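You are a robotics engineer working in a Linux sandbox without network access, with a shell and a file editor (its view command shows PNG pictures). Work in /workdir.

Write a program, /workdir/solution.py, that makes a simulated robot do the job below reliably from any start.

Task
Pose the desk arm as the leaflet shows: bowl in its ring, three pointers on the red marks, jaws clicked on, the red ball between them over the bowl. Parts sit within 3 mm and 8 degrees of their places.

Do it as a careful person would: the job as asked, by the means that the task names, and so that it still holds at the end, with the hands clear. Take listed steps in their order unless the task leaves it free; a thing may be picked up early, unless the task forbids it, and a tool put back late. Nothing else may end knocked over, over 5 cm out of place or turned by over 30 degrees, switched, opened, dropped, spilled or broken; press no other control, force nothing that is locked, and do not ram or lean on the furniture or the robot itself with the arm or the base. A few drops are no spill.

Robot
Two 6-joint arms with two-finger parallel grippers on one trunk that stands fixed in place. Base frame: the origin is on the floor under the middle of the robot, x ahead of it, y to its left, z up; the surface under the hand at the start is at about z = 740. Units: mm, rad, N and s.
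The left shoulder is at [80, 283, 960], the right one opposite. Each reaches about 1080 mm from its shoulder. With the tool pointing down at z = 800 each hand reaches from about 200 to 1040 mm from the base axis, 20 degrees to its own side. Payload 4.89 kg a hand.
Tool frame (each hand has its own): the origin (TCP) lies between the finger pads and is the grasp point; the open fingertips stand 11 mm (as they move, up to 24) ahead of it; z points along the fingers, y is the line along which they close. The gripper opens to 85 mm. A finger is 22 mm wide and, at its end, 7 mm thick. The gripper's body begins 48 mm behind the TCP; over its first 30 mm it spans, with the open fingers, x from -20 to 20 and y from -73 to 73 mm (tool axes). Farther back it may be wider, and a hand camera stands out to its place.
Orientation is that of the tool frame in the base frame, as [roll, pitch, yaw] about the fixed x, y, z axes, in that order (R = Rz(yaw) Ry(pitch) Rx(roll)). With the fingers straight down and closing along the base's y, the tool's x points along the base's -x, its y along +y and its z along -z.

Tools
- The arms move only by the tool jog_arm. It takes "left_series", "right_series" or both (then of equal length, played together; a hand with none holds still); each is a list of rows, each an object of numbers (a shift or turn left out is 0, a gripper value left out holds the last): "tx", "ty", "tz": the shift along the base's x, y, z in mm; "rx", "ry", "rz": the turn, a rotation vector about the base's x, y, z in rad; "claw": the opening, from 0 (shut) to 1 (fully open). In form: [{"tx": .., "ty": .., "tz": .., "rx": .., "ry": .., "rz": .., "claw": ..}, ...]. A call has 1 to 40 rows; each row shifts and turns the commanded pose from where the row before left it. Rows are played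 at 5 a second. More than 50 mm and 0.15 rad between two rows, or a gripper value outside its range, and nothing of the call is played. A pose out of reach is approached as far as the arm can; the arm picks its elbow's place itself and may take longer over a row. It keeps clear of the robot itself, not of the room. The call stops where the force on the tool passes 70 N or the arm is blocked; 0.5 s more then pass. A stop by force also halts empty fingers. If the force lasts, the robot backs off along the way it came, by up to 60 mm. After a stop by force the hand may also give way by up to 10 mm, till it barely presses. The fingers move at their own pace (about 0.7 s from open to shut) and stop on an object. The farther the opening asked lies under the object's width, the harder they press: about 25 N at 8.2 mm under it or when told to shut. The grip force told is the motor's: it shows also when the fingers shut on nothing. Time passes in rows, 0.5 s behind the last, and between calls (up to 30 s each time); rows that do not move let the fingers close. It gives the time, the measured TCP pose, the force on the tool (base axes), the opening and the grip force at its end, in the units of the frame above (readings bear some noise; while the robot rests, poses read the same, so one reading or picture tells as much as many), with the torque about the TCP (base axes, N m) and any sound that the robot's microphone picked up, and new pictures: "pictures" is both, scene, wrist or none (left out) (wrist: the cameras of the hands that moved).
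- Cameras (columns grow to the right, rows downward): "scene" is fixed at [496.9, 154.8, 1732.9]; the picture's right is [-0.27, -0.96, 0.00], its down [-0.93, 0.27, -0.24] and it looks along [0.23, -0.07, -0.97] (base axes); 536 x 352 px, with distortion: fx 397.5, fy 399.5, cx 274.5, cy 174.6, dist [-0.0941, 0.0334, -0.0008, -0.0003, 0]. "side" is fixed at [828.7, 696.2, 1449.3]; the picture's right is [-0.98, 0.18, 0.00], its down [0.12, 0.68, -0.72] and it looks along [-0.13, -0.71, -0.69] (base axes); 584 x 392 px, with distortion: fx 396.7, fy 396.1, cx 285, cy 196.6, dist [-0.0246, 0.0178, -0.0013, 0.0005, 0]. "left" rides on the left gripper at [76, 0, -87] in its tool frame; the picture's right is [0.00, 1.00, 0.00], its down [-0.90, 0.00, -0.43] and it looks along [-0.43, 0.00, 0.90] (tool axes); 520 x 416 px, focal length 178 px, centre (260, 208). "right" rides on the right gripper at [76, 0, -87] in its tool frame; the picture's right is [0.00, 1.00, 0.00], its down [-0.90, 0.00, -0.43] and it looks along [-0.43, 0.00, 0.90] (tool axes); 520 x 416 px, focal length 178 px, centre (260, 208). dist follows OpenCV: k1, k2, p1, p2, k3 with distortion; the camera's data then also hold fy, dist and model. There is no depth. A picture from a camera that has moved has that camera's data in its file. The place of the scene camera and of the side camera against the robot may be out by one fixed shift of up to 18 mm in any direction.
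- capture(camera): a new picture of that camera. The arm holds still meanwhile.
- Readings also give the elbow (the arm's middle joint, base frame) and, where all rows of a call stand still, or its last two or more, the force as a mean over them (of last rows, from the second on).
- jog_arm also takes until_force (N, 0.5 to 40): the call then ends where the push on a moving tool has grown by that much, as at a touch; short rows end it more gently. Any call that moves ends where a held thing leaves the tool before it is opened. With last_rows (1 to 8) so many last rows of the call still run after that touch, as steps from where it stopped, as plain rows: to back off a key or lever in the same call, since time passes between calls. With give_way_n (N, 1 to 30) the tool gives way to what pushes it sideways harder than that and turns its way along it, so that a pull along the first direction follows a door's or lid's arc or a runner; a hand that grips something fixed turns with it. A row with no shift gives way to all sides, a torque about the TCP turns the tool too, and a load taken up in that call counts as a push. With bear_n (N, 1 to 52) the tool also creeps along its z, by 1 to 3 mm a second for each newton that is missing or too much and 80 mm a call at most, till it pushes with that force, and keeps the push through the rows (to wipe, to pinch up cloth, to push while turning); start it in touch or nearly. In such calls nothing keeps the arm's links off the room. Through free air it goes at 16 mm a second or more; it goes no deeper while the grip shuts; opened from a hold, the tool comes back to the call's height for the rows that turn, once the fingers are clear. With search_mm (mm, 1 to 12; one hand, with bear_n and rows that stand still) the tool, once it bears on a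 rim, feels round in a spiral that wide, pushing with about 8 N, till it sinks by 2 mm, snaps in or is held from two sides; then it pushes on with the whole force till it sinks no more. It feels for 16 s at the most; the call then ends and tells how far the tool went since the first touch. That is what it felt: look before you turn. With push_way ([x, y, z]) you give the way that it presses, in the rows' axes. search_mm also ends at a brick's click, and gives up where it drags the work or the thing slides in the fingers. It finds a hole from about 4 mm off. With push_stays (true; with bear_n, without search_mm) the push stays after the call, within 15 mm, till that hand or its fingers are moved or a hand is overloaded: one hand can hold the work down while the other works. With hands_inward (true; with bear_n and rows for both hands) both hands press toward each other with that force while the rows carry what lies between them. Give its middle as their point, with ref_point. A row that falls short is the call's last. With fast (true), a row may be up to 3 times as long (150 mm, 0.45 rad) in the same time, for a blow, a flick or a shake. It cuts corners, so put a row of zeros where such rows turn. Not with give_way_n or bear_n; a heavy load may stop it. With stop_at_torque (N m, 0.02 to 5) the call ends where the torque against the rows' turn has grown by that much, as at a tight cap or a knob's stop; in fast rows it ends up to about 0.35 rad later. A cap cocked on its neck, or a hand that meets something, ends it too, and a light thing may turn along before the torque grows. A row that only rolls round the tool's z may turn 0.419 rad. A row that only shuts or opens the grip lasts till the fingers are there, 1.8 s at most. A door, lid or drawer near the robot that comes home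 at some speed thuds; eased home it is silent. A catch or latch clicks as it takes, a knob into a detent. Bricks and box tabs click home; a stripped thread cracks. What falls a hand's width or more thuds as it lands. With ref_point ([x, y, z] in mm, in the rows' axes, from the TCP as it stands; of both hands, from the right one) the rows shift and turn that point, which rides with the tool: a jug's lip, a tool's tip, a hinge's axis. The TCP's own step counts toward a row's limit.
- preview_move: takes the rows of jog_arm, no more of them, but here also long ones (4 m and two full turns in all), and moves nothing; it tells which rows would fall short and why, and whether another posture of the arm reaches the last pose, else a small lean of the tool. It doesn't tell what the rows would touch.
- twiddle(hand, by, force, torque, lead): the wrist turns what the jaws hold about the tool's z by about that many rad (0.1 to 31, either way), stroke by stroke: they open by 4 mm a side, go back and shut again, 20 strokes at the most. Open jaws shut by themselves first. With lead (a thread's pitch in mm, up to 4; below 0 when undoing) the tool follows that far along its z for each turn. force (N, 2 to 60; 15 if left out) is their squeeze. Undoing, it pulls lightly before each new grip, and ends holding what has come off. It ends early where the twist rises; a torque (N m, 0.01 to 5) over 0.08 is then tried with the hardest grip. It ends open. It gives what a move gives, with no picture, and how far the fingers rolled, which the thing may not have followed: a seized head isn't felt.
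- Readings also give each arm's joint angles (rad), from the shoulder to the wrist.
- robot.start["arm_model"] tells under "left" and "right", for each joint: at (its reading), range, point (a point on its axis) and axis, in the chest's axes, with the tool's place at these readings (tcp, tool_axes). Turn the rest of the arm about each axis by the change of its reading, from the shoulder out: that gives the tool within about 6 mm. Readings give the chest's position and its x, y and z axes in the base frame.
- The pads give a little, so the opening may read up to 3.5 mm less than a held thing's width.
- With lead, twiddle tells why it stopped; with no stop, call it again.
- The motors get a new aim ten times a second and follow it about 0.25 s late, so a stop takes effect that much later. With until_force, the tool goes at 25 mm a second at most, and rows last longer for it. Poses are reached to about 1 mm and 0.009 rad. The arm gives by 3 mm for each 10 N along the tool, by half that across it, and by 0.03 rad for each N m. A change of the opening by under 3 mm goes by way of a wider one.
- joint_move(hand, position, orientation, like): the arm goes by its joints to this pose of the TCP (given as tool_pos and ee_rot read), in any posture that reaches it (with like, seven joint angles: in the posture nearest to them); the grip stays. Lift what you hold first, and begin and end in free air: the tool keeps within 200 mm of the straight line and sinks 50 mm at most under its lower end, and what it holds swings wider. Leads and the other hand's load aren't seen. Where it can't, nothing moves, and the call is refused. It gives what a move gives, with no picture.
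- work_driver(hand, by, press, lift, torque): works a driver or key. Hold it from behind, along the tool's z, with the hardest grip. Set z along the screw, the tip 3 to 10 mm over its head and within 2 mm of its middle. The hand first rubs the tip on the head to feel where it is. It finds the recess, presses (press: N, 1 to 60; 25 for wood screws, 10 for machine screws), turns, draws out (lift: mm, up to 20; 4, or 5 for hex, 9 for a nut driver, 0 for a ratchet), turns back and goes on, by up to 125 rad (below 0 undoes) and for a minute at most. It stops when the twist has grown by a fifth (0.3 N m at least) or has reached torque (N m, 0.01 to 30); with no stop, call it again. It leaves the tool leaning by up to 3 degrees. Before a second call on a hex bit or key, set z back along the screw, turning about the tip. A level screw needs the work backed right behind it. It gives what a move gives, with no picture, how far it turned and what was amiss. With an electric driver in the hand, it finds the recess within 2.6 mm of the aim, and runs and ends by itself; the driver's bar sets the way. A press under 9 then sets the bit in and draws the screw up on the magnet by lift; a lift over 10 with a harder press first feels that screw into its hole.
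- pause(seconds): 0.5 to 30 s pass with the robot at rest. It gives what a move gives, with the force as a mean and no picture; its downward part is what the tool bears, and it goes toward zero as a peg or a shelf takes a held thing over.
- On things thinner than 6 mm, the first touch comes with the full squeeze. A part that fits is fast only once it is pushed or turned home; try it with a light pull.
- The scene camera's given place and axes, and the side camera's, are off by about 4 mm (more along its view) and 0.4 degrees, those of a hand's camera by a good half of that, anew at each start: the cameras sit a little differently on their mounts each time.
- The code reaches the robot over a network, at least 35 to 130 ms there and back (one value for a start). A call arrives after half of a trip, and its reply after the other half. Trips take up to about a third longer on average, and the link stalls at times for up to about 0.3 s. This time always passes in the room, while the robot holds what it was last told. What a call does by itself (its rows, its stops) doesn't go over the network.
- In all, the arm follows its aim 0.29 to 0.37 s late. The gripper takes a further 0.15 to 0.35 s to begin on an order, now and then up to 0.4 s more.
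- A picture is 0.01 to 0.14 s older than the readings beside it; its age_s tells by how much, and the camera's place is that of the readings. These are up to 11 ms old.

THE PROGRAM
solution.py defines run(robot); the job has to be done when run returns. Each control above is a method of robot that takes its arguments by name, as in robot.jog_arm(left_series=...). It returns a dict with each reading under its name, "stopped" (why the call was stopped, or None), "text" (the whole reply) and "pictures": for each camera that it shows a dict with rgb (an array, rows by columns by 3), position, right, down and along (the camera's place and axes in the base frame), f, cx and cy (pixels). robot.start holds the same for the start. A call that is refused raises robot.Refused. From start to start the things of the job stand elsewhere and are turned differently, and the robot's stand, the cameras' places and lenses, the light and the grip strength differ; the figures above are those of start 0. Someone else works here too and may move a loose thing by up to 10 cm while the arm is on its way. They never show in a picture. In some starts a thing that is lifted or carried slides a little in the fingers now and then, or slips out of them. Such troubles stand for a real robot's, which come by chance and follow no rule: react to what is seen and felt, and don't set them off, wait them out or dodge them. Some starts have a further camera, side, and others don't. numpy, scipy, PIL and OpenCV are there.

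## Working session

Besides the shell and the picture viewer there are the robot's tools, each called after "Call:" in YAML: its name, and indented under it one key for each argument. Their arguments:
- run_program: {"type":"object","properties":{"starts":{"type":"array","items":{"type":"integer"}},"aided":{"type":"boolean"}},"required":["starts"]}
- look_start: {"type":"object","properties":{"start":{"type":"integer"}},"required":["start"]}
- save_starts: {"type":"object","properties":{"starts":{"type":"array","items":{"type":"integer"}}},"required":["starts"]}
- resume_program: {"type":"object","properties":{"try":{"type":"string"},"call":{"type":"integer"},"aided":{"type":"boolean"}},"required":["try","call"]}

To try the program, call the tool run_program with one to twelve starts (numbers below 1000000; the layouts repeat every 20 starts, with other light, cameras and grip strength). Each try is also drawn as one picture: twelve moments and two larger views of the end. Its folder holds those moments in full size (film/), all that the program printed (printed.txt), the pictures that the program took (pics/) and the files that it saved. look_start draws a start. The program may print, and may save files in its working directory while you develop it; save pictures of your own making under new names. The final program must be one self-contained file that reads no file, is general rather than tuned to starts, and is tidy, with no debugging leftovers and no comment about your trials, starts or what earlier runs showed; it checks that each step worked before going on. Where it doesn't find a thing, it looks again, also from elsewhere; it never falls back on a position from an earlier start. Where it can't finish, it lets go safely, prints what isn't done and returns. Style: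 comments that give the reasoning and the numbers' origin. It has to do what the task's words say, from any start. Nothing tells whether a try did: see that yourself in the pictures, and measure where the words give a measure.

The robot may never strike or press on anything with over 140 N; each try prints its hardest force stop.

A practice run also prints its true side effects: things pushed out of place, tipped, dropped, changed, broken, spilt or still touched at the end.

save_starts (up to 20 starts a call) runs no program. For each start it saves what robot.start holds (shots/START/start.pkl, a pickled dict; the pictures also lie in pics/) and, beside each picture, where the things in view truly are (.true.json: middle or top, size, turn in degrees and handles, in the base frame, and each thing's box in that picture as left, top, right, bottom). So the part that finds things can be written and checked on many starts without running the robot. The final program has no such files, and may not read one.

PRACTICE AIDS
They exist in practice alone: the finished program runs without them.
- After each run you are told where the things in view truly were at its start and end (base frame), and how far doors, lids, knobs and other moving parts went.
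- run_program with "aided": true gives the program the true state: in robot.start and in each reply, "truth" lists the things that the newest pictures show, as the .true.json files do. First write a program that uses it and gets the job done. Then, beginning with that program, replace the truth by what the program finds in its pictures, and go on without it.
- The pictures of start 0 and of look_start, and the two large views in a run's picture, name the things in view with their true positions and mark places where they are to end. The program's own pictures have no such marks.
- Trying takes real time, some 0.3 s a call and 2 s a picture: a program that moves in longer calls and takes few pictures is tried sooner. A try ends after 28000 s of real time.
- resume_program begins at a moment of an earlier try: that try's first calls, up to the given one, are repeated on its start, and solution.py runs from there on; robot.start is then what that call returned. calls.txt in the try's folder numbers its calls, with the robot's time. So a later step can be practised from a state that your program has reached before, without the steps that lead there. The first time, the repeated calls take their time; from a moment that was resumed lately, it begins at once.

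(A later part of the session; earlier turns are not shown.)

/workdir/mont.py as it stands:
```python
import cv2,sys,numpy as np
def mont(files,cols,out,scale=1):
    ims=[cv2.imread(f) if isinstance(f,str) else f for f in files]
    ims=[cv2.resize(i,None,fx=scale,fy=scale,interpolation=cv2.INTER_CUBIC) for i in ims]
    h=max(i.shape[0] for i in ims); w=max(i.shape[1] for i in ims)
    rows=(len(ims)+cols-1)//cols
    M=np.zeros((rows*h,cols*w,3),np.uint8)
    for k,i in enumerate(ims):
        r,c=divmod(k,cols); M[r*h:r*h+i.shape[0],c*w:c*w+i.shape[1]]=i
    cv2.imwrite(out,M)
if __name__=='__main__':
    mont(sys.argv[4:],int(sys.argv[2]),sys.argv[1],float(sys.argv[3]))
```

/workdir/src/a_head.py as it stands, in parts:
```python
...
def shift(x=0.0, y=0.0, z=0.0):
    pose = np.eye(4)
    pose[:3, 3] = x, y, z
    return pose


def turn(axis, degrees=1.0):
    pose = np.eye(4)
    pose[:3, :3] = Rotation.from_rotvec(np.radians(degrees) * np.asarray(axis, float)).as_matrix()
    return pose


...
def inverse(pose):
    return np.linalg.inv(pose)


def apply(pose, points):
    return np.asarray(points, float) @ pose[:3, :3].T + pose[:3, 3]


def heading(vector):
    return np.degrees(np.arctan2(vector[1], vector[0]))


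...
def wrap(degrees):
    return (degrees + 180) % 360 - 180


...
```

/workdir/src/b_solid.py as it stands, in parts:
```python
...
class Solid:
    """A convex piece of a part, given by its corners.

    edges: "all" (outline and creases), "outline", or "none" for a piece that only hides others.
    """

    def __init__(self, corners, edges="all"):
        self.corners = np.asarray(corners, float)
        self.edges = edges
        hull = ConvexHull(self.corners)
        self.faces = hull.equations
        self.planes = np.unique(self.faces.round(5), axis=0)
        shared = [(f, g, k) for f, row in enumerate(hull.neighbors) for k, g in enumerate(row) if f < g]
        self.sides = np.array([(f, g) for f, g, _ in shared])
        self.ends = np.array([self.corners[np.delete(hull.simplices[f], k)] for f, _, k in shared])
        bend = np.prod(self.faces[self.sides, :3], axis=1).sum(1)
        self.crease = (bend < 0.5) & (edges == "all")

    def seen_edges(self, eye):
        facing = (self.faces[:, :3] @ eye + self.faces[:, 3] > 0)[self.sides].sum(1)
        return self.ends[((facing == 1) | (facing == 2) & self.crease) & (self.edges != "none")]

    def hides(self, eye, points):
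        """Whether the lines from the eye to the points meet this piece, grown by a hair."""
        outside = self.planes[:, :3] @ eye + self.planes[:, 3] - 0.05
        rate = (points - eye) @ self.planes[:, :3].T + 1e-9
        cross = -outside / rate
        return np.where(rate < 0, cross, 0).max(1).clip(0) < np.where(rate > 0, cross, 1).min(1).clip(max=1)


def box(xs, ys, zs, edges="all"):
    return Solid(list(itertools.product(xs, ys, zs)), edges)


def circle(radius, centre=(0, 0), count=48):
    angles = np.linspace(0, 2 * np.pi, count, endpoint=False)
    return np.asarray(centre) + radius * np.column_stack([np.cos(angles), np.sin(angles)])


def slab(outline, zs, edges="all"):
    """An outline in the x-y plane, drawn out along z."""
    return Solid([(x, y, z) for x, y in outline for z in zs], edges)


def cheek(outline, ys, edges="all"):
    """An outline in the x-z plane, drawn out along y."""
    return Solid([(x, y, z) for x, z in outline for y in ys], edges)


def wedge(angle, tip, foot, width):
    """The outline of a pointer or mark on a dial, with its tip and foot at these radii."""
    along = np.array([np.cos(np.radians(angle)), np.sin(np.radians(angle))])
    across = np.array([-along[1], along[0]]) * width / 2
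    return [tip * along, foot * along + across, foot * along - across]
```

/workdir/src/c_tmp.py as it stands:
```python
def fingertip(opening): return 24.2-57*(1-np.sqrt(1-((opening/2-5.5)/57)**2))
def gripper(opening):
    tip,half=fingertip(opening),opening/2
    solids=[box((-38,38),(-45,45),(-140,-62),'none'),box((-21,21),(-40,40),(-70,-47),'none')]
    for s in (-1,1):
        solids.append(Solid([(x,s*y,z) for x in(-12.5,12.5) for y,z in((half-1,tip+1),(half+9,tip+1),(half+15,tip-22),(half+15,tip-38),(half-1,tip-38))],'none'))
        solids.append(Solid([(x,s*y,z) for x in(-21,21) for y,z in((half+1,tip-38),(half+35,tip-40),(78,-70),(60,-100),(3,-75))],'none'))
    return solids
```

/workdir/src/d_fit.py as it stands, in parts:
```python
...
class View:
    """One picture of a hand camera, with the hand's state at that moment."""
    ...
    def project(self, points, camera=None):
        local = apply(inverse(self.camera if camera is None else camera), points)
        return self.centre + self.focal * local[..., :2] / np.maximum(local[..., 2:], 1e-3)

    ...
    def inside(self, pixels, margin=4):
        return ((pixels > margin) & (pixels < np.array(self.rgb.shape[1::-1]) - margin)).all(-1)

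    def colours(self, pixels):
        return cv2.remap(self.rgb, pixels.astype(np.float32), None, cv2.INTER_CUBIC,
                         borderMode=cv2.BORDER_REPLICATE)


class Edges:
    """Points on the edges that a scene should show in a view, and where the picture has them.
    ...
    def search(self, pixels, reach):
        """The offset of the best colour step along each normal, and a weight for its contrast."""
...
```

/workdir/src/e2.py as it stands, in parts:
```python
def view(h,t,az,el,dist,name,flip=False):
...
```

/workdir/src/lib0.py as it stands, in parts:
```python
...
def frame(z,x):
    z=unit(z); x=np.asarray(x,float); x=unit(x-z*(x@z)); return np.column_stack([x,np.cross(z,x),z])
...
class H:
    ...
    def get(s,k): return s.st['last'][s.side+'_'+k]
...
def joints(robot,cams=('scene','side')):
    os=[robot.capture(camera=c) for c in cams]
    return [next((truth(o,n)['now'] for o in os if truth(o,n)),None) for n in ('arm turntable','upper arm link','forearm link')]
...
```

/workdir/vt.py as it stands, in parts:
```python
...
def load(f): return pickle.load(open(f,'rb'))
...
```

View /workdir/v/m.png

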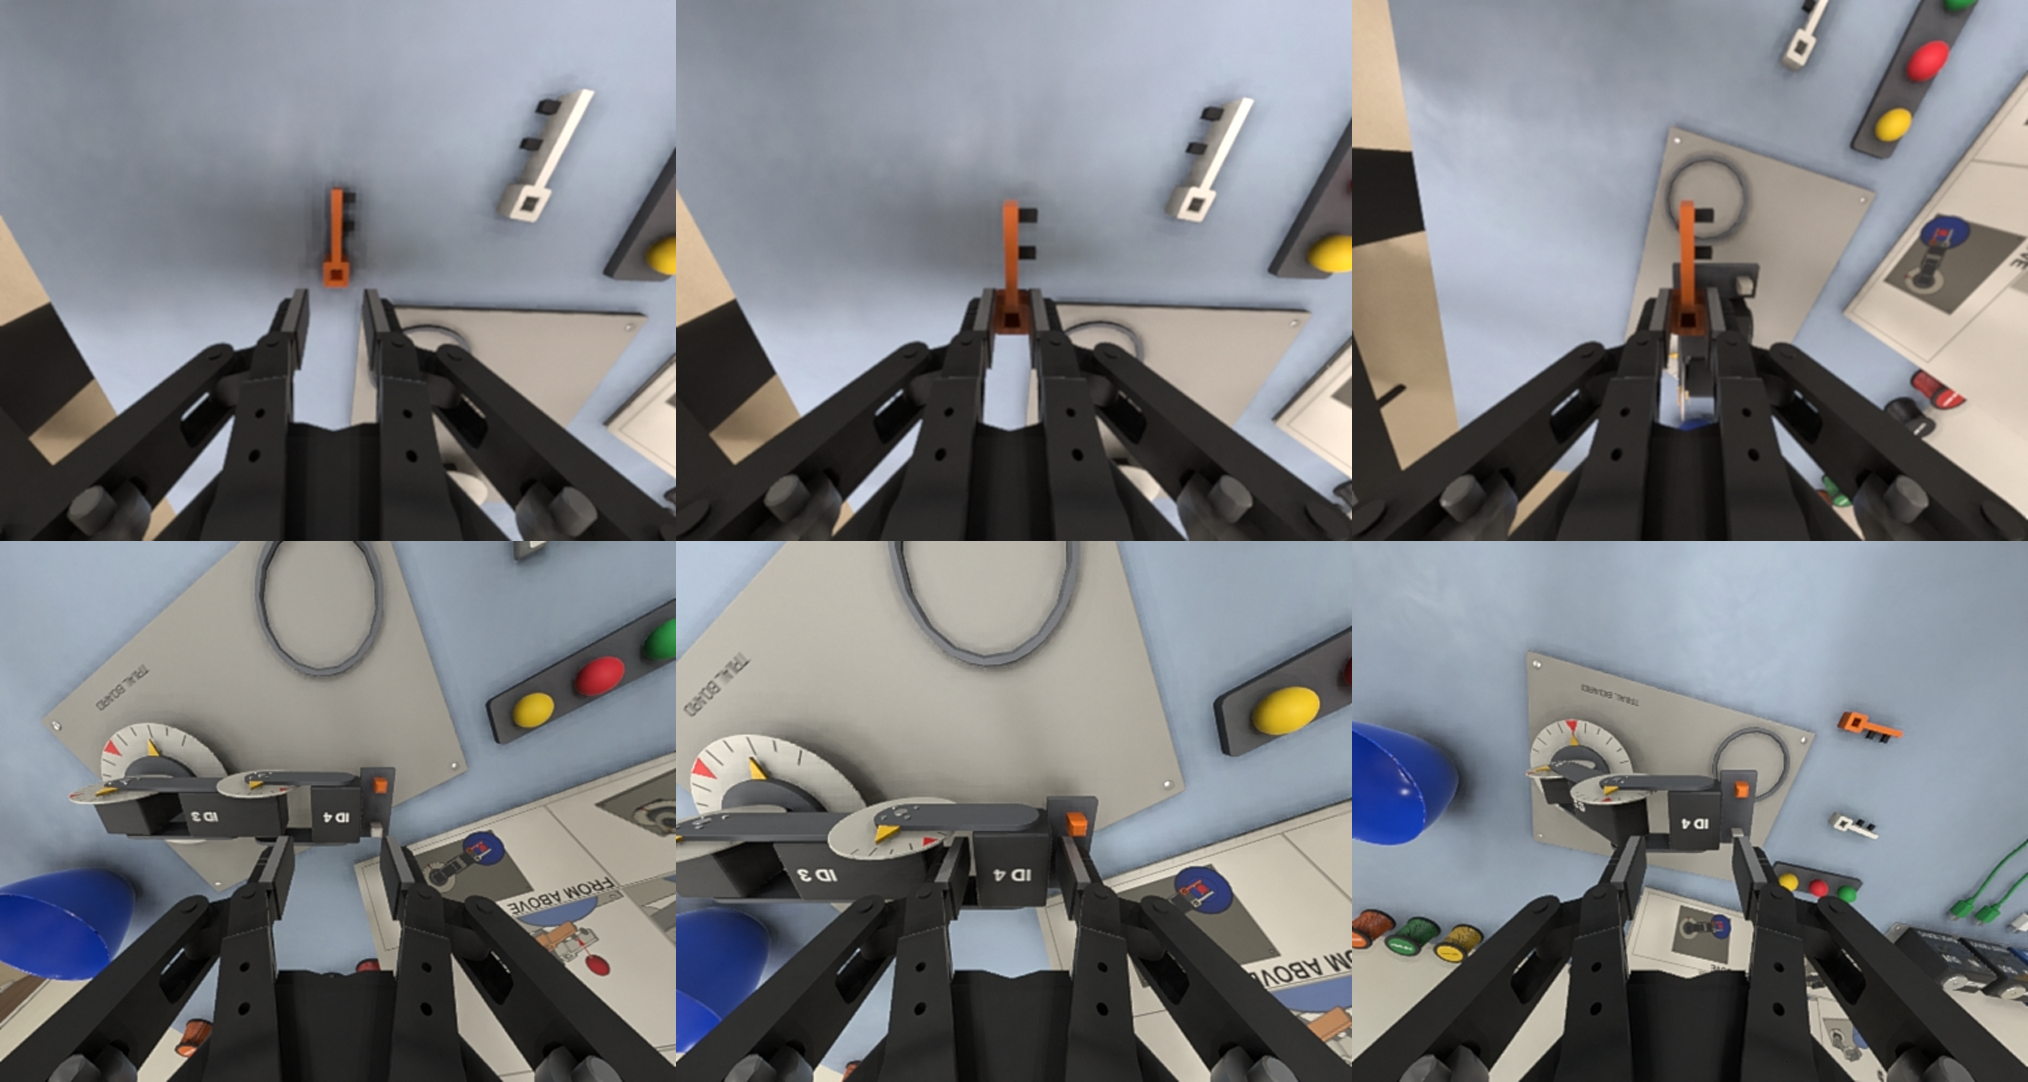

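```bash
cd /workdir; mkdir -p old; mv src/c_tmp.py src/e[0-9].py src/lib0.py old/; cp src/b_solid.py old/b_solid0.py; cp src/d_fit.py old/d_fit0.py
python3 - <<'EOF'
import re
p='/workdir/src/b_solid.py'; s=open(p).read()
s=s.replace('''    def hides(self, eye, points):
        """Whether the lines from the eye to the points meet this piece, grown by a hair."""
        outside = self.planes[:, :3] @ eye + self.planes[:, 3] - 0.05
''','''    def hides(self, eye, points):
        """Whether the lines from the eye to the points meet this piece, with a margin if it is rough."""
        outside = self.planes[:, :3] @ eye + self.planes[:, 3] - (1.5 if self.edges == "none" else 0.05)
''')
s=s.replace('''

def box(xs''','''
    def clearance(self, points):
        """How far all the points lie beyond one of the faces: never more than their true distance."""
        return (points @ self.planes[:, :3].T + self.planes[:, 3]).min(0).max()


def clearance(solids, pose, scene):
    """A lower bound for the gap between posed solids and a scene, a list of (solids, pose)."""
    return min(max(a.clearance(apply(inverse(pose) @ other, b.corners)),
                   b.clearance(apply(inverse(other) @ pose, a.corners)))
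               for pieces, other in scene for a in solids for b in pieces)


def box(xs''',1)
s=s.replace('"none" for a piece that only hides others.','"none" for a rough piece that is only in the way.')
s=s.rstrip()+'''


def strap(length, radius):
    """The outline of a link with round ends."""
    return np.vstack([circle(radius, (x, 0), 20) for x in (0, length)])


def lathed(profile, count=40):
    """A body round the z axis, from pairs of height and radius."""
    return Solid([(x, y, z) for z, radius in profile for x, y in circle(radius, count=count)], "outline")


'''
open(p,'w').write(s)
EOF
cat > src/c_models.py <<'EOF'
# The sizes below were measured by fitting these solids to close pictures of the kit.
# The board's frame stands on the table under the turntable's axis. A link's frame has x along the
# link and y toward the dials. Pieces that touch are drawn 0.1 mm apart, so both keep their edges.

TABLE = 740
PLATE = 8
RING = np.array([-51.4, 192.1, PLATE])
FOLDED = np.array([-30.0, 0.0, 0.0])       # turntable, upper arm, forearm in the leaflet's first picture
MARKS = np.array([15.0, 45.0, 45.0])       # the same at the red marks
POST, LEDGE = np.array([86.1, 19.0]), -7.6  # the posts on the forearm, and the face that the jaws sit on

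BOARD = [box((-107.1, 128.6), (-71.7, 251.6), (0, PLATE)),
         slab(circle(47.2, RING[:2]), (8.1, 12.5), "outline"),
         slab(circle(58), (29.4, 31.4)),
         slab(wedge(195, 44.1, 56.6, 13.2), (31.5, 31.6)),
         box((-30, 30), (-30, 30), (10, 27), "none")]
TURNTABLE = [slab(circle(32.9), (31.5, 39.2)),
             slab(wedge(90, 45.7, 31.9, 8.9), (31.9, 35.7)),
             box((-16.1, 16.1), (-15.4, 15.4), (39.3, 83.3)),
             cheek(circle(30, (0, 70)), (16, 17.1))]
UPPER_ARM = [cheek(strap(100, 11.7), (18, 21)), cheek(strap(100, 11.7), (-21, -18)),
             box((45.4, 113.5), (-17.7, 17.7), (-13.4, 13.4)),
             cheek(circle(30, (100, 0)), (21.3, 22.4)),
             cheek(wedge(90, 23.6, 11.8, 10), (18.5, 20.5))]
FOREARM = [cheek(strap(55.3, 11.7), (23, 26)), cheek(strap(55.3, 11.7), (-26, -23)),
           box((36.5, 71.7), (-22.7, 22.7), (-12.8, 12.8)),
           box((71.8, 97.9), (-29.8, 29.8), (-12.4, LEDGE)),
           cheek(wedge(90, 23.6, 11.8, 10), (23.3, 25.7)),
           box((82.2, 90), (15.1, 22.9), (-7.5, 3.3), "outline"),
           box((82.2, 90), (-22.9, -15.1), (-7.5, 3.3), "outline")]
# The leaflet's easel stands somewhere behind this sloping face; the balls' tray lies beside the board.
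EASEL = [Solid([(x, y, z) for x, z in ((135, 0), (255, 265), (400, 265), (400, 0)) for y in (60, 550)], "none")]
TRAY = [box((78, 122), (285, 435), (0, 4), "none")]

BOWL = [lathed(((0, 31), (12, 43.1), (30, 52.5), (52, 60.3), (75.9, 66.9)))]
BALL_RADIUS = 13
BALL = [lathed([(-13.1 * np.cos(a), 13.1 * np.sin(a)) for a in np.radians(np.arange(5, 180, 10))], 36)]


def jaw(peg_side):
    """Hub, mouth of its square hole, blade and two pegs; the origin is at the hole's lower end."""
    return [box((-10, 10), (-9, 9), (0, 16)),
            box((-4.5, 4.5), (-4.5, 4.5), (16.1, 16.15), "outline"),
            box((10.1, 58), (-3, 3), (0, 16)),
            *(box((x - 3, x + 3), (3.1 * peg_side, 12.2 * peg_side), (0.1, 6), "outline") for x in (32.6, 51.6))]


def desk_arm(board, joints):
    """The three moving links as a scene."""
    turntable = board @ turn(Z, 90 + joints[0])
    upper = turntable @ shift(z=70) @ turn(Y, -joints[1])
    return [(TURNTABLE, turntable), (UPPER_ARM, upper), (FOREARM, upper @ shift(100) @ turn(Y, joints[2]))]


def forearm(board, joints):
    return desk_arm(board, joints)[-1][1]


def fingertip(opening):
    """How far the tips stand ahead of the TCP: they swing on 57 mm links (felt out on the table)."""
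    return 24.2 - 57 + np.sqrt(57 ** 2 - (opening / 2 - 5.5) ** 2)


def gripper(opening):
    """Body, wrist, camera, fingers and their links in the tool's frame."""
    tip, half = fingertip(opening), opening / 2
    finger = ((half, tip), (half + 7.5, tip), (half + 9, tip - 16), (half + 14, tip - 24), (half + 14, tip - 38),
              (half, tip - 38))
    links = ((half + 1, tip - 38), (half + 33, tip - 40), (76, -70), (58, -100), (3, -75))
    return [box((-38, 38), (-44, 44), (-140, -62), "none"), box((-20, 20), (-40, 40), (-70, -48), "none"),
            box((-50, 50), (-50, 50), (-260, -140), "none"), box((38, 104), (-24, 24), (-130, -92), "none"),
            *(Solid([(x, side * y, z) for x in (-width, width) for y, z in outline], "none")
              for width, outline in ((11, finger), (20, links)) for side in (-1, 1))]


EOF
cat > src/e_spot.py <<'EOF'
# ---------------------------------------------------------------- finding things by colour and shape

def paleness(rgb):
    """High on the warm grey plate and on white, lower on the bluish table, lowest on black."""
    return np.log(rgb[..., 0] + 10) - 0.6 * np.log(rgb[..., 2] + 10)


def tint(hue, width):
    """A measure that is high where a picture has a strong colour of about this hue."""
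    def likeness(rgb):
        hsv = cv2.cvtColor(rgb, cv2.COLOR_RGB2HSV)
        return hsv[..., 1] ** 2 * np.exp(-(wrap(hsv[..., 0] - hue) / width) ** 2) * (hsv[..., 2] > 35)
    return likeness


class Thing:
    """A part to be found.

    shades: how high `measure` is on each of its solids, where the table has 0. height: the level of
    what is seen from above. rests: how it may lie on a surface. pitch: mm to a pixel of the search.
    """

    def __init__(self, name, solids, measure, shades, height, rests=(np.eye(4),), yaw_step=360, pitch=1.5):
        self.name, self.solids, self.measure, self.shades = name, solids, measure, shades
        self.height, self.rests, self.yaw_step, self.pitch = height, rests, yaw_step, pitch
        self.pose = None

    def stencil(self, pose):
        """The thing from above, and the mask of it with a margin of table; both centred on the origin."""
        corners = [apply(pose, solid.corners) for solid in self.solids]
        half = int(max(np.abs(c[:, :2]).max() for c in corners) / self.pitch) + 6
        shape, mask = np.zeros((2, 2 * half + 1, 2 * half + 1), np.float32)
        for points, shade in sorted(zip(corners, self.shades), key=lambda pair: pair[0][:, 2].max()):
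            outline = cv2.convexHull(np.int32(16 * (points[:, :2] / self.pitch + half)))
            cv2.fillConvexPoly(shape, outline, shade, shift=4)
            cv2.fillConvexPoly(mask, outline, 1, shift=4)
        mask = cv2.dilate(mask, np.ones((9, 9)))
        shape = cv2.GaussianBlur(shape, (0, 0), 0.8)
        shape = mask * (shape - np.average(shape, weights=mask))
        return shape / np.sqrt((shape ** 2).sum() * mask.sum()), mask / mask.sum()

    def spot(self, view, centre, radius):
        """Likely poses within a square on the table, best first, by correlation with its stencil."""
        steps = np.arange(-radius, radius, self.pitch)
        xs, ys = np.meshgrid(centre[0] + steps, centre[1] + steps)
        pixels = view.project(np.dstack([xs, ys, np.full_like(xs, TABLE + self.height)]))
        seen = view.inside(pixels, 0)
        top = self.measure(view.colours(pixels).clip(0, 255)).astype(np.float32)
        poses = [turn(Z, yaw) @ rest for rest in self.rests for yaw in range(0, 360, self.yaw_step)]
        best, which = np.zeros(top.shape), np.zeros(top.shape, int)
        for n, (shape, mask) in enumerate(map(self.stencil, poses)):
            variance = cv2.filter2D(top ** 2, -1, mask) - cv2.filter2D(top, -1, mask) ** 2
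            # The added 0.05 keeps faint shadows on the bare table from scoring.
            score = seen * cv2.filter2D(top, -1, shape) / np.sqrt(variance + 0.05 ** 2)
            which[score > best] = n
            best = np.maximum(best, score)
        peaks = np.argwhere((best > 0.4) & (best == cv2.dilate(best, np.ones((25, 25)))))
        found = [(best[r, c], shift(xs[r, c], ys[r, c], TABLE) @ poses[which[r, c]]) for r, c in peaks]
        return sorted(found, key=lambda pair: -pair[0])


EOF
cat > dev.py <<'EOF'
for f in ('a_head','b_solid','c_models','d_fit','e_spot','f_hand'): exec(open(f'/workdir/src/{f}.py').read())
import pickle,glob,json,time
from mont import mont
np.set_printoptions(precision=2,suppress=True,linewidth=170)
def mkview(f,mount=None):
    p=pickle.load(open(f,'rb')); T=np.eye(4); T[:3,:3]=p['R']; T[:3,3]=p['p']; return View(p,T,p['opening'],p.get('mount',np.zeros(6)) if mount is None else mount)
def overlay(view,scene,camera=None,s=3,crop=None,fitted=None):
    camera=view.camera if camera is None else camera
    e=Edges(view,camera,scene,fitted or len(scene),2)
    im=cv2.resize((255*(view.rgb.clip(0,255)/255)**.7).astype(np.uint8)[...,::-1].copy(),None,fx=s,fy=s,interpolation=cv2.INTER_CUBIC)
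    px=e.found-e.offset[:,None]*e.normal
    for p,o,w in zip(px,e.offset,e.weight):
        c=(0,255,0) if abs(o)<.5 and w>.15 else (0,255,255) if abs(o)<1 and w>.15 else (0,0,255) if w>.15 else (255,0,255)
        cv2.circle(im,tuple(int(v) for v in ((p+.5)*s-.5)*16),16,c,-1,cv2.LINE_AA,4)
    if crop: im=im[crop[1]*s:crop[3]*s,crop[0]*s:crop[2]*s]
    return im
def truths(s):
    t=json.load(open(glob.glob(f'/workdir/shots/{s%20}/pics/*scene.true.json')[0])); t=t if isinstance(t,list) else t['things']
    return {o['name']:o for o in t}
EOF
cat > t14.py <<'EOF'
exec(open('dev.py').read())
board=Thing('board',BOARD[:3],paleness,(1,.7,1.3),PLATE,yaw_step=3,pitch=4)
bowl=Thing('target bowl',BOWL,tint(225,20),(1,),70,pitch=3)
ball=Thing('red trial ball',BALL,tint(355,12),(1,),17,rests=[shift(z=13)])
oj=Thing('orange jaw',jaw(-1),tint(22,12),(1,0,1,0,0),16,yaw_step=6)
wj=Thing('white jaw',jaw(1),paleness,(1,0,1,-.7,-.7),16,yaw_step=6)
for s in (14,5,9):
  T=truths(s); P=np.array(T['arm turntable']['pivot'])
  for f in ('lov','rov'):
    v=mkview(f'runs/008_start{s}/{f}.pkl')
    for th,c,r in((board,(700,0),500),(bowl,(700,0),500),(ball,P+[-20,280,0],250),(oj,P+[-20,280,0],250),(wj,P+[-20,280,0],250)):
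        t=time.time(); o=th.spot(v,c,r); tr=T.get(th.name,{'centre':P})
        print(s,f,th.name,tr['centre'][:2],tr.get('yaw'),[(round(float(q),2),p[:2,3].round(),round(heading(p[:,0]))) for q,p in o[:3]],round(time.time()-t,1))
EOF
python3 t14.py | sed 's/array//g'
```

```text
14 lov board [ 615. -155.] None [(0.41, ([ 556., -100.]), 51)] 3.4
14 lov target bowl [733.0, -291.0] -9.0 [(0.87, ([ 740., -293.]), 0)] 0.1
14 lov red trial ball [715.0, 205.0] 90.0 [(0.95, ([720., 206.]), 0)] 0.1
14 lov orange jaw [447.0, 129.0] 104.0 [] 1.7
14 lov white jaw [584.0, 174.0] 120.0 [(0.87, ([590., 151.]), 90), (0.57, ([804., 235.]), 102), (0.54, ([530.,  90.]), 6)] 2.1
14 rov board [ 615. -155.] None [(0.45, ([552., -32.]), 129), (0.44, ([ 532., -116.]), 78)] 2.6
14 rov target bowl [733.0, -291.0] -9.0 [(0.92, ([ 740., -290.]), 0)] 0.1
14 rov red trial ball [715.0, 205.0] 90.0 [(0.87, ([718., 202.]), 0)] 0.1
14 rov orange jaw [447.0, 129.0] 104.0 [] 1.6
14 rov white jaw [584.0, 174.0] 120.0 [(0.73, ([590., 148.]), 90), (0.53, ([826.,  25.]), 102), (0.53, ([717., 200.]), 66)] 1.8
5 lov board [665. -55.] None [(0.49, ([ 928., -500.]), 93), (0.48, ([ 748., -484.]), -87), (0.43, ([ 872., -396.]), 159)] 3.0
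5 lov target bowl [657.0, -248.0] 80.0 [(0.75, ([ 653., -251.]), 0)] 0.1
5 lov red trial ball [765.0, 305.0] 90.0 [(0.93, ([762., 304.]), 0)] 0.1
5 lov orange jaw [604.0, 312.0] 111.0 [(0.79, ([594., 286.]), 78), (0.53, ([608., 330.]), -108)] 2.1
5 lov white jaw [683.0, 260.0] 122.0 [(0.82, ([598., 287.]), 84), (0.78, ([682., 234.]), 90), (0.57, ([566., 186.]), 6)] 2.3
5 rov board [665. -55.] None [(0.41, ([792., -64.]), -126), (0.41, ([1108., -488.]), -90)] 3.1
5 rov target bowl [657.0, -248.0] 80.0 [(0.9, ([ 662., -254.]), 0)] 0.1
5 rov red trial ball [765.0, 305.0] 90.0 [(0.8, ([767., 304.]), 0)] 0.1
5 rov orange jaw [604.0, 312.0] 111.0 [(0.7, ([600., 278.]), 84)] 1.9
5 rov white jaw [683.0, 260.0] 122.0 [(0.73, ([600., 281.]), 84), (0.71, ([686., 234.]), 90), (0.56, ([610., 324.]), 96)] 2.2
9 lov board [715.  -5.] None [(0.57, ([ 748., -480.]), -90), (0.57, ([ 928., -500.]), 96), (0.49, ([ 816., -496.]), -87)] 3.6
9 lov target bowl [718.0, -199.0] -103.0 [(0.89, ([ 719., -203.]), 0)] 0.1
9 lov red trial ball [815.0, 355.0] 90.0 [(0.9, ([810., 356.]), 0)] 0.1
9 lov orange jaw [659.0, 362.0] 105.0 [(0.76, ([644., 337.]), 72), (0.52, ([662., 380.]), -114), (0.47, ([667., 408.]), -108)] 2.1
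9 lov white jaw [743.0, 327.0] 108.0 [(0.76, ([648., 337.]), 78), (0.66, ([734., 304.]), 78), (0.56, ([908., 176.]), 96)] 1.8
9 rov board [715.  -5.] None [(0.46, ([1000., -500.]), 99), (0.45, ([ 820., -500.]), -81), (0.45, ([ 616., -500.]), -81)] 3.3
9 rov target bowl [718.0, -199.0] -103.0 [(0.93, ([ 722., -200.]), 0)] 0.1
9 rov red trial ball [815.0, 355.0] 90.0 [(0.75, ([816., 354.]), 0)] 0.1
9 rov orange jaw [659.0, 362.0] 105.0 [(0.65, ([649., 328.]), 72), (0.59, ([668., 379.]), 96)] 2.3
9 rov white jaw [743.0, 327.0] 108.0 [(0.7, ([654., 336.]), 78), (0.66, ([740., 304.]), 78), (0.59, ([668., 388.]), 96)] 2.1
```

```bash
cd /workdir; python3 - <<'EOF'
p='/workdir/src/e_spot.py'; s=open(p).read()
a=s.index('def paleness'); b=s.index('def tint')
s=s[:a]+'''def paleness(rgb):
    """High on white and on the warm grey plate; as low on black and on strong colours as on the bluish
    table. A camera's colour cast only adds a constant to it."""
    pale = np.log(rgb[..., 0] + 10) - 0.75 * np.log(rgb[..., 2] + 10)
    return np.where(rgb.min(-1) > 0.5 * rgb.max(-1), pale, np.percentile(pale, 35))


'''+s[b:]
open(p,'w').write(s)
EOF
sed -i 's/(1,0,1,-.7,-.7)/(1,0,1,-.2,-.2)/' t14.py; python3 t14.py | sed 's/array//g' | grep "board\|white"
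```

```text
14 lov board [ 615. -155.] None [(0.45, ([556., -96.]), 48), (0.41, ([620.,  36.]), 141), (0.41, ([1132., -348.]), -117)] 3.9
14 lov white jaw [584.0, 174.0] 120.0 [(0.85, ([590., 152.]), 90), (0.52, ([537.,  90.]), 6), (0.52, ([831.,  18.]), 102)] 2.3
14 rov board [ 615. -155.] None [(0.48, ([552., -32.]), 129), (0.44, ([ 560., -124.]), 78), (0.44, ([1108., -412.]), -93)] 4.0
14 rov white jaw [584.0, 174.0] 120.0 [(0.79, ([590., 146.]), 90), (0.54, ([530.,  79.]), 6), (0.51, ([826.,  26.]), 102)] 2.3
5 lov board [665. -55.] None [(0.51, ([684., 124.]), 180), (0.45, ([664., -56.]), 0), (0.41, ([588., -32.]), -24)] 3.7
5 lov white jaw [683.0, 260.0] 122.0 [(0.78, ([682., 236.]), 90), (0.57, ([566., 185.]), 6), (0.54, ([563.,  98.]), 96)] 2.7
5 rov board [665. -55.] None [(0.47, ([688., 124.]), 180), (0.42, ([668., -56.]), 0), (0.41, ([572.,  32.]), -30)] 3.6
5 rov white jaw [683.0, 260.0] 122.0 [(0.72, ([686., 234.]), 90), (0.57, ([569., 178.]), 6), (0.54, ([568.,  90.]), 96)] 2.3
9 lov board [715.  -5.] None [(0.59, ([ 748., -480.]), -90), (0.57, ([ 928., -500.]), 96), (0.52, ([732., 176.]), 180)] 3.4
9 lov white jaw [743.0, 327.0] 108.0 [(0.69, ([734., 304.]), 78), (0.56, ([613., 235.]), 6), (0.53, ([612., 146.]), 96)] 2.4
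9 rov board [715.  -5.] None [(0.47, ([ 616., -500.]), -81), (0.45, ([736., 176.]), 180), (0.45, ([ 836., -500.]), -81)] 3.1
9 rov white jaw [743.0, 327.0] 108.0 [(0.68, ([740., 304.]), 78), (0.57, ([619., 226.]), 12), (0.54, ([616., 144.]), 96)] 1.7
```

```bash
cd /workdir; cat > t15.py <<'EOF'
exec(open('dev.py').read())
ims=[]
for s in (14,5,9):
  for f in ('lov','rov'):
    v=mkview(f'runs/008_start{s}/{f}.pkl')
    xs,ys=np.meshgrid(np.arange(300,1100,2.),np.arange(-500,600,2.)); px=v.project(np.dstack([xs,ys,0*xs+748])); m=paleness(v.colours(px).clip(0,255))
    ims.append(cv2.cvtColor((128+250*(m-np.median(m))).clip(0,255).astype(np.uint8),cv2.COLOR_GRAY2BGR))
mont(ims,3,'v/m.png')
EOF
python3 t15.py
```

```text
(no output)
```

View /workdir/v/m.png

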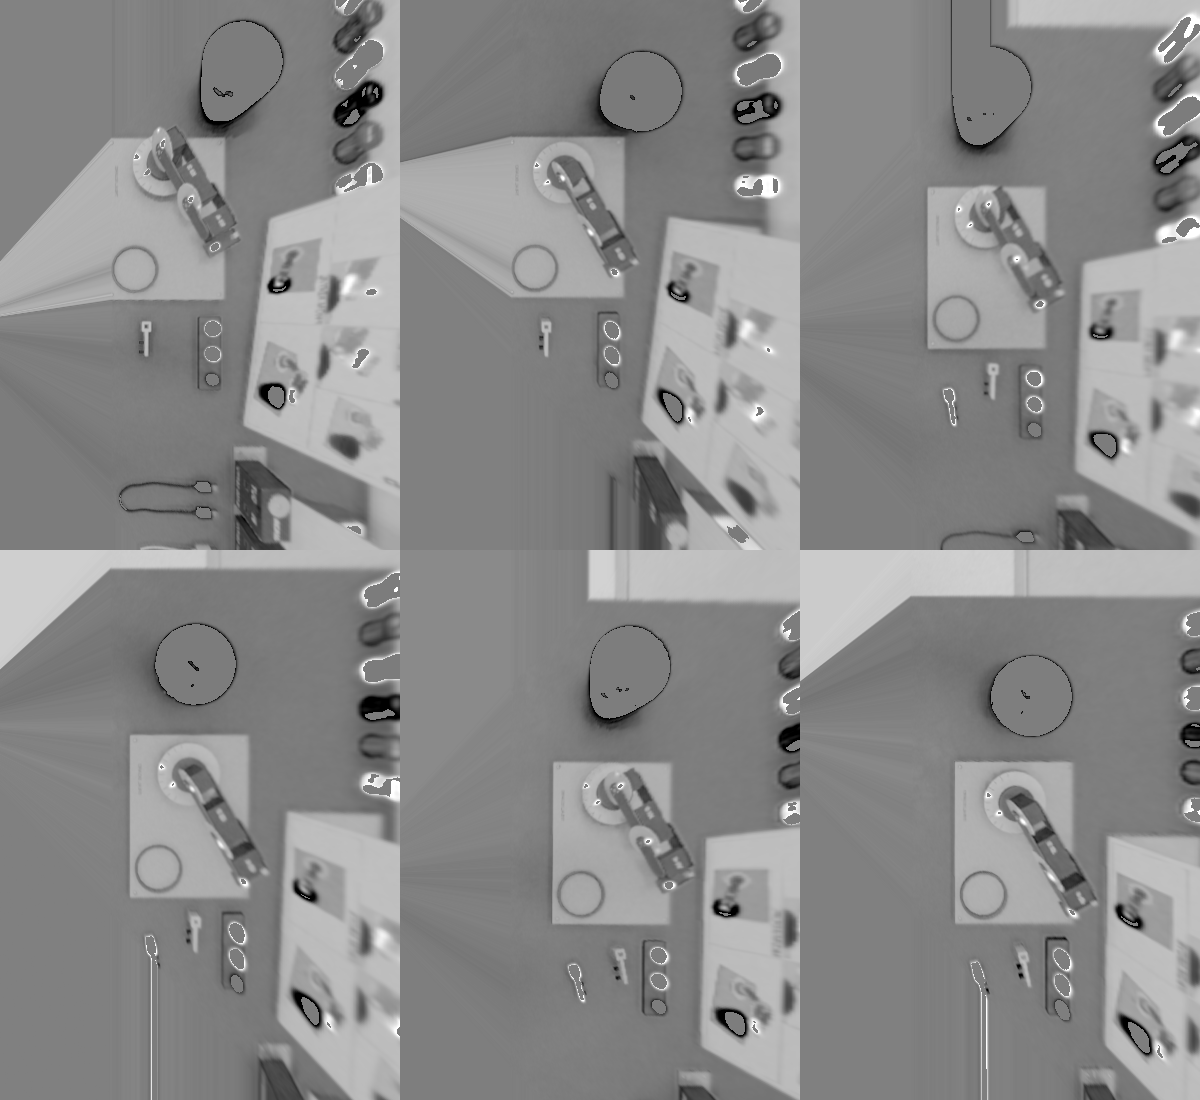

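```bash
cd /workdir; python3 - <<'EOF'
p='/workdir/src/e_spot.py'; s=open(p).read()
s=s.replace('''        shape, mask = np.zeros((2, 2 * half + 1, 2 * half + 1), np.float32)
''','''        shape = np.zeros((2 * half + 1, 2 * half + 1), np.float32)
''').replace('''            cv2.fillConvexPoly(mask, outline, 1, shift=4)
        mask = cv2.dilate(mask, np.ones((9, 9)))
''','''        mask = np.float32(cv2.morphologyEx(shape, cv2.MORPH_GRADIENT, np.ones((9, 9))) > 0)
''').replace('and the mask of it with a margin of table; both','and a mask for the band along its edges; both')
s=s.replace('''        poses = [turn(Z''','''        top = np.where(seen, top, np.percentile(top, 35)).astype(np.float32)
        poses = [turn(Z''').replace('.clip(0, 255)).astype(np.float32)','.clip(0, 255))').replace('> 0.5 * rgb.max','> 0.55 * rgb.max')
open(p,'w').write(s)
EOF
sed -i "s/BOARD\[:3\],paleness,(1,.7,1.3)/BOARD[:2]+[slab(circle(41,RING[:2]),(12,13))],paleness,(1,.2,1)/" t14.py; python3 t14.py | sed 's/array//g'
```

```text
14 lov board [ 615. -155.] None [(0.6, ([ 624., -152.]), 0)] 2.9
14 lov target bowl [733.0, -291.0] -9.0 [(0.82, ([ 740., -293.]), 0)] 0.1
14 lov red trial ball [715.0, 205.0] 90.0 [(0.95, ([720., 206.]), 0)] 0.1
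14 lov orange jaw [447.0, 129.0] 104.0 [] 2.2
14 lov white jaw [584.0, 174.0] 120.0 [(0.85, ([590., 152.]), 90), (0.58, ([532.,  90.]), 6), (0.52, ([831.,  18.]), 102)] 2.0
14 rov board [ 615. -155.] None [(0.62, ([ 620., -156.]), 0), (0.51, ([648.,  24.]), 180), (0.47, ([936., 200.]), -174)] 2.9
14 rov target bowl [733.0, -291.0] -9.0 [(0.93, ([ 740., -290.]), 0), (0.48, ([1199.,  424.]), 0)] 0.1
14 rov red trial ball [715.0, 205.0] 90.0 [(0.86, ([718., 202.]), 0)] 0.1
14 rov orange jaw [447.0, 129.0] 104.0 [] 1.8
14 rov white jaw [584.0, 174.0] 120.0 [(0.79, ([590., 146.]), 90), (0.59, ([531.,  79.]), 6), (0.51, ([826.,  26.]), 102)] 2.1
5 lov board [665. -55.] None [(0.69, ([664., -56.]), 0), (0.49, ([684., 124.]), 180)] 2.8
5 lov target bowl [657.0, -248.0] 80.0 [(0.65, ([ 656., -248.]), 0)] 0.1
5 lov red trial ball [765.0, 305.0] 90.0 [(0.92, ([762., 304.]), 0)] 0.1
5 lov orange jaw [604.0, 312.0] 111.0 [(0.78, ([594., 286.]), 78), (0.5, ([608., 332.]), -108)] 1.6
5 lov white jaw [683.0, 260.0] 122.0 [(0.78, ([682., 236.]), 90), (0.57, ([566., 185.]), 6), (0.54, ([563.,  98.]), 96)] 1.7
5 rov board [665. -55.] None [(0.7, ([668., -56.]), 0), (0.54, ([688., 124.]), 180), (0.45, ([980., 100.]), 3)] 2.8
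5 rov target bowl [657.0, -248.0] 80.0 [(0.96, ([ 662., -254.]), 0)] 0.1
5 rov red trial ball [765.0, 305.0] 90.0 [(0.78, ([767., 304.]), 0)] 0.1
5 rov orange jaw [604.0, 312.0] 111.0 [(0.63, ([598., 276.]), 78), (0.44, ([610., 312.]), -108)] 1.8
5 rov white jaw [683.0, 260.0] 122.0 [(0.72, ([686., 234.]), 90), (0.57, ([569., 178.]), 6), (0.54, ([568.,  90.]), 96)] 1.8
9 lov board [715.  -5.] None [(0.68, ([712.,  -4.]), 0), (0.5, ([732., 176.]), 180), (0.41, ([1036.,  316.]), 180)] 2.9
9 lov target bowl [718.0, -199.0] -103.0 [(0.87, ([ 719., -203.]), 0)] 0.1
9 lov red trial ball [815.0, 355.0] 90.0 [(0.89, ([810., 356.]), 0)] 0.1
9 lov orange jaw [659.0, 362.0] 105.0 [(0.74, ([644., 337.]), 72), (0.5, ([654., 384.]), -96), (0.45, ([667., 408.]), -108)] 1.7
9 lov white jaw [743.0, 327.0] 108.0 [(0.69, ([734., 304.]), 78), (0.56, ([613., 235.]), 6), (0.53, ([612., 146.]), 96)] 1.7
9 rov board [715.  -5.] None [(0.64, ([716.,  -4.]), 0), (0.53, ([ 776., -484.]), 90), (0.48, ([740., 176.]), 180)] 2.6
9 rov target bowl [718.0, -199.0] -103.0 [(0.96, ([ 722., -200.]), 0)] 0.1
9 rov red trial ball [815.0, 355.0] 90.0 [(0.72, ([816., 354.]), 0)] 0.1
9 rov orange jaw [659.0, 362.0] 105.0 [(0.66, ([649., 330.]), 72), (0.45, ([667., 368.]), -114)] 1.8
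9 rov white jaw [743.0, 327.0] 108.0 [(0.68, ([740., 304.]), 78), (0.57, ([619., 226.]), 12), (0.54, ([616., 144.]), 96)] 1.8
```

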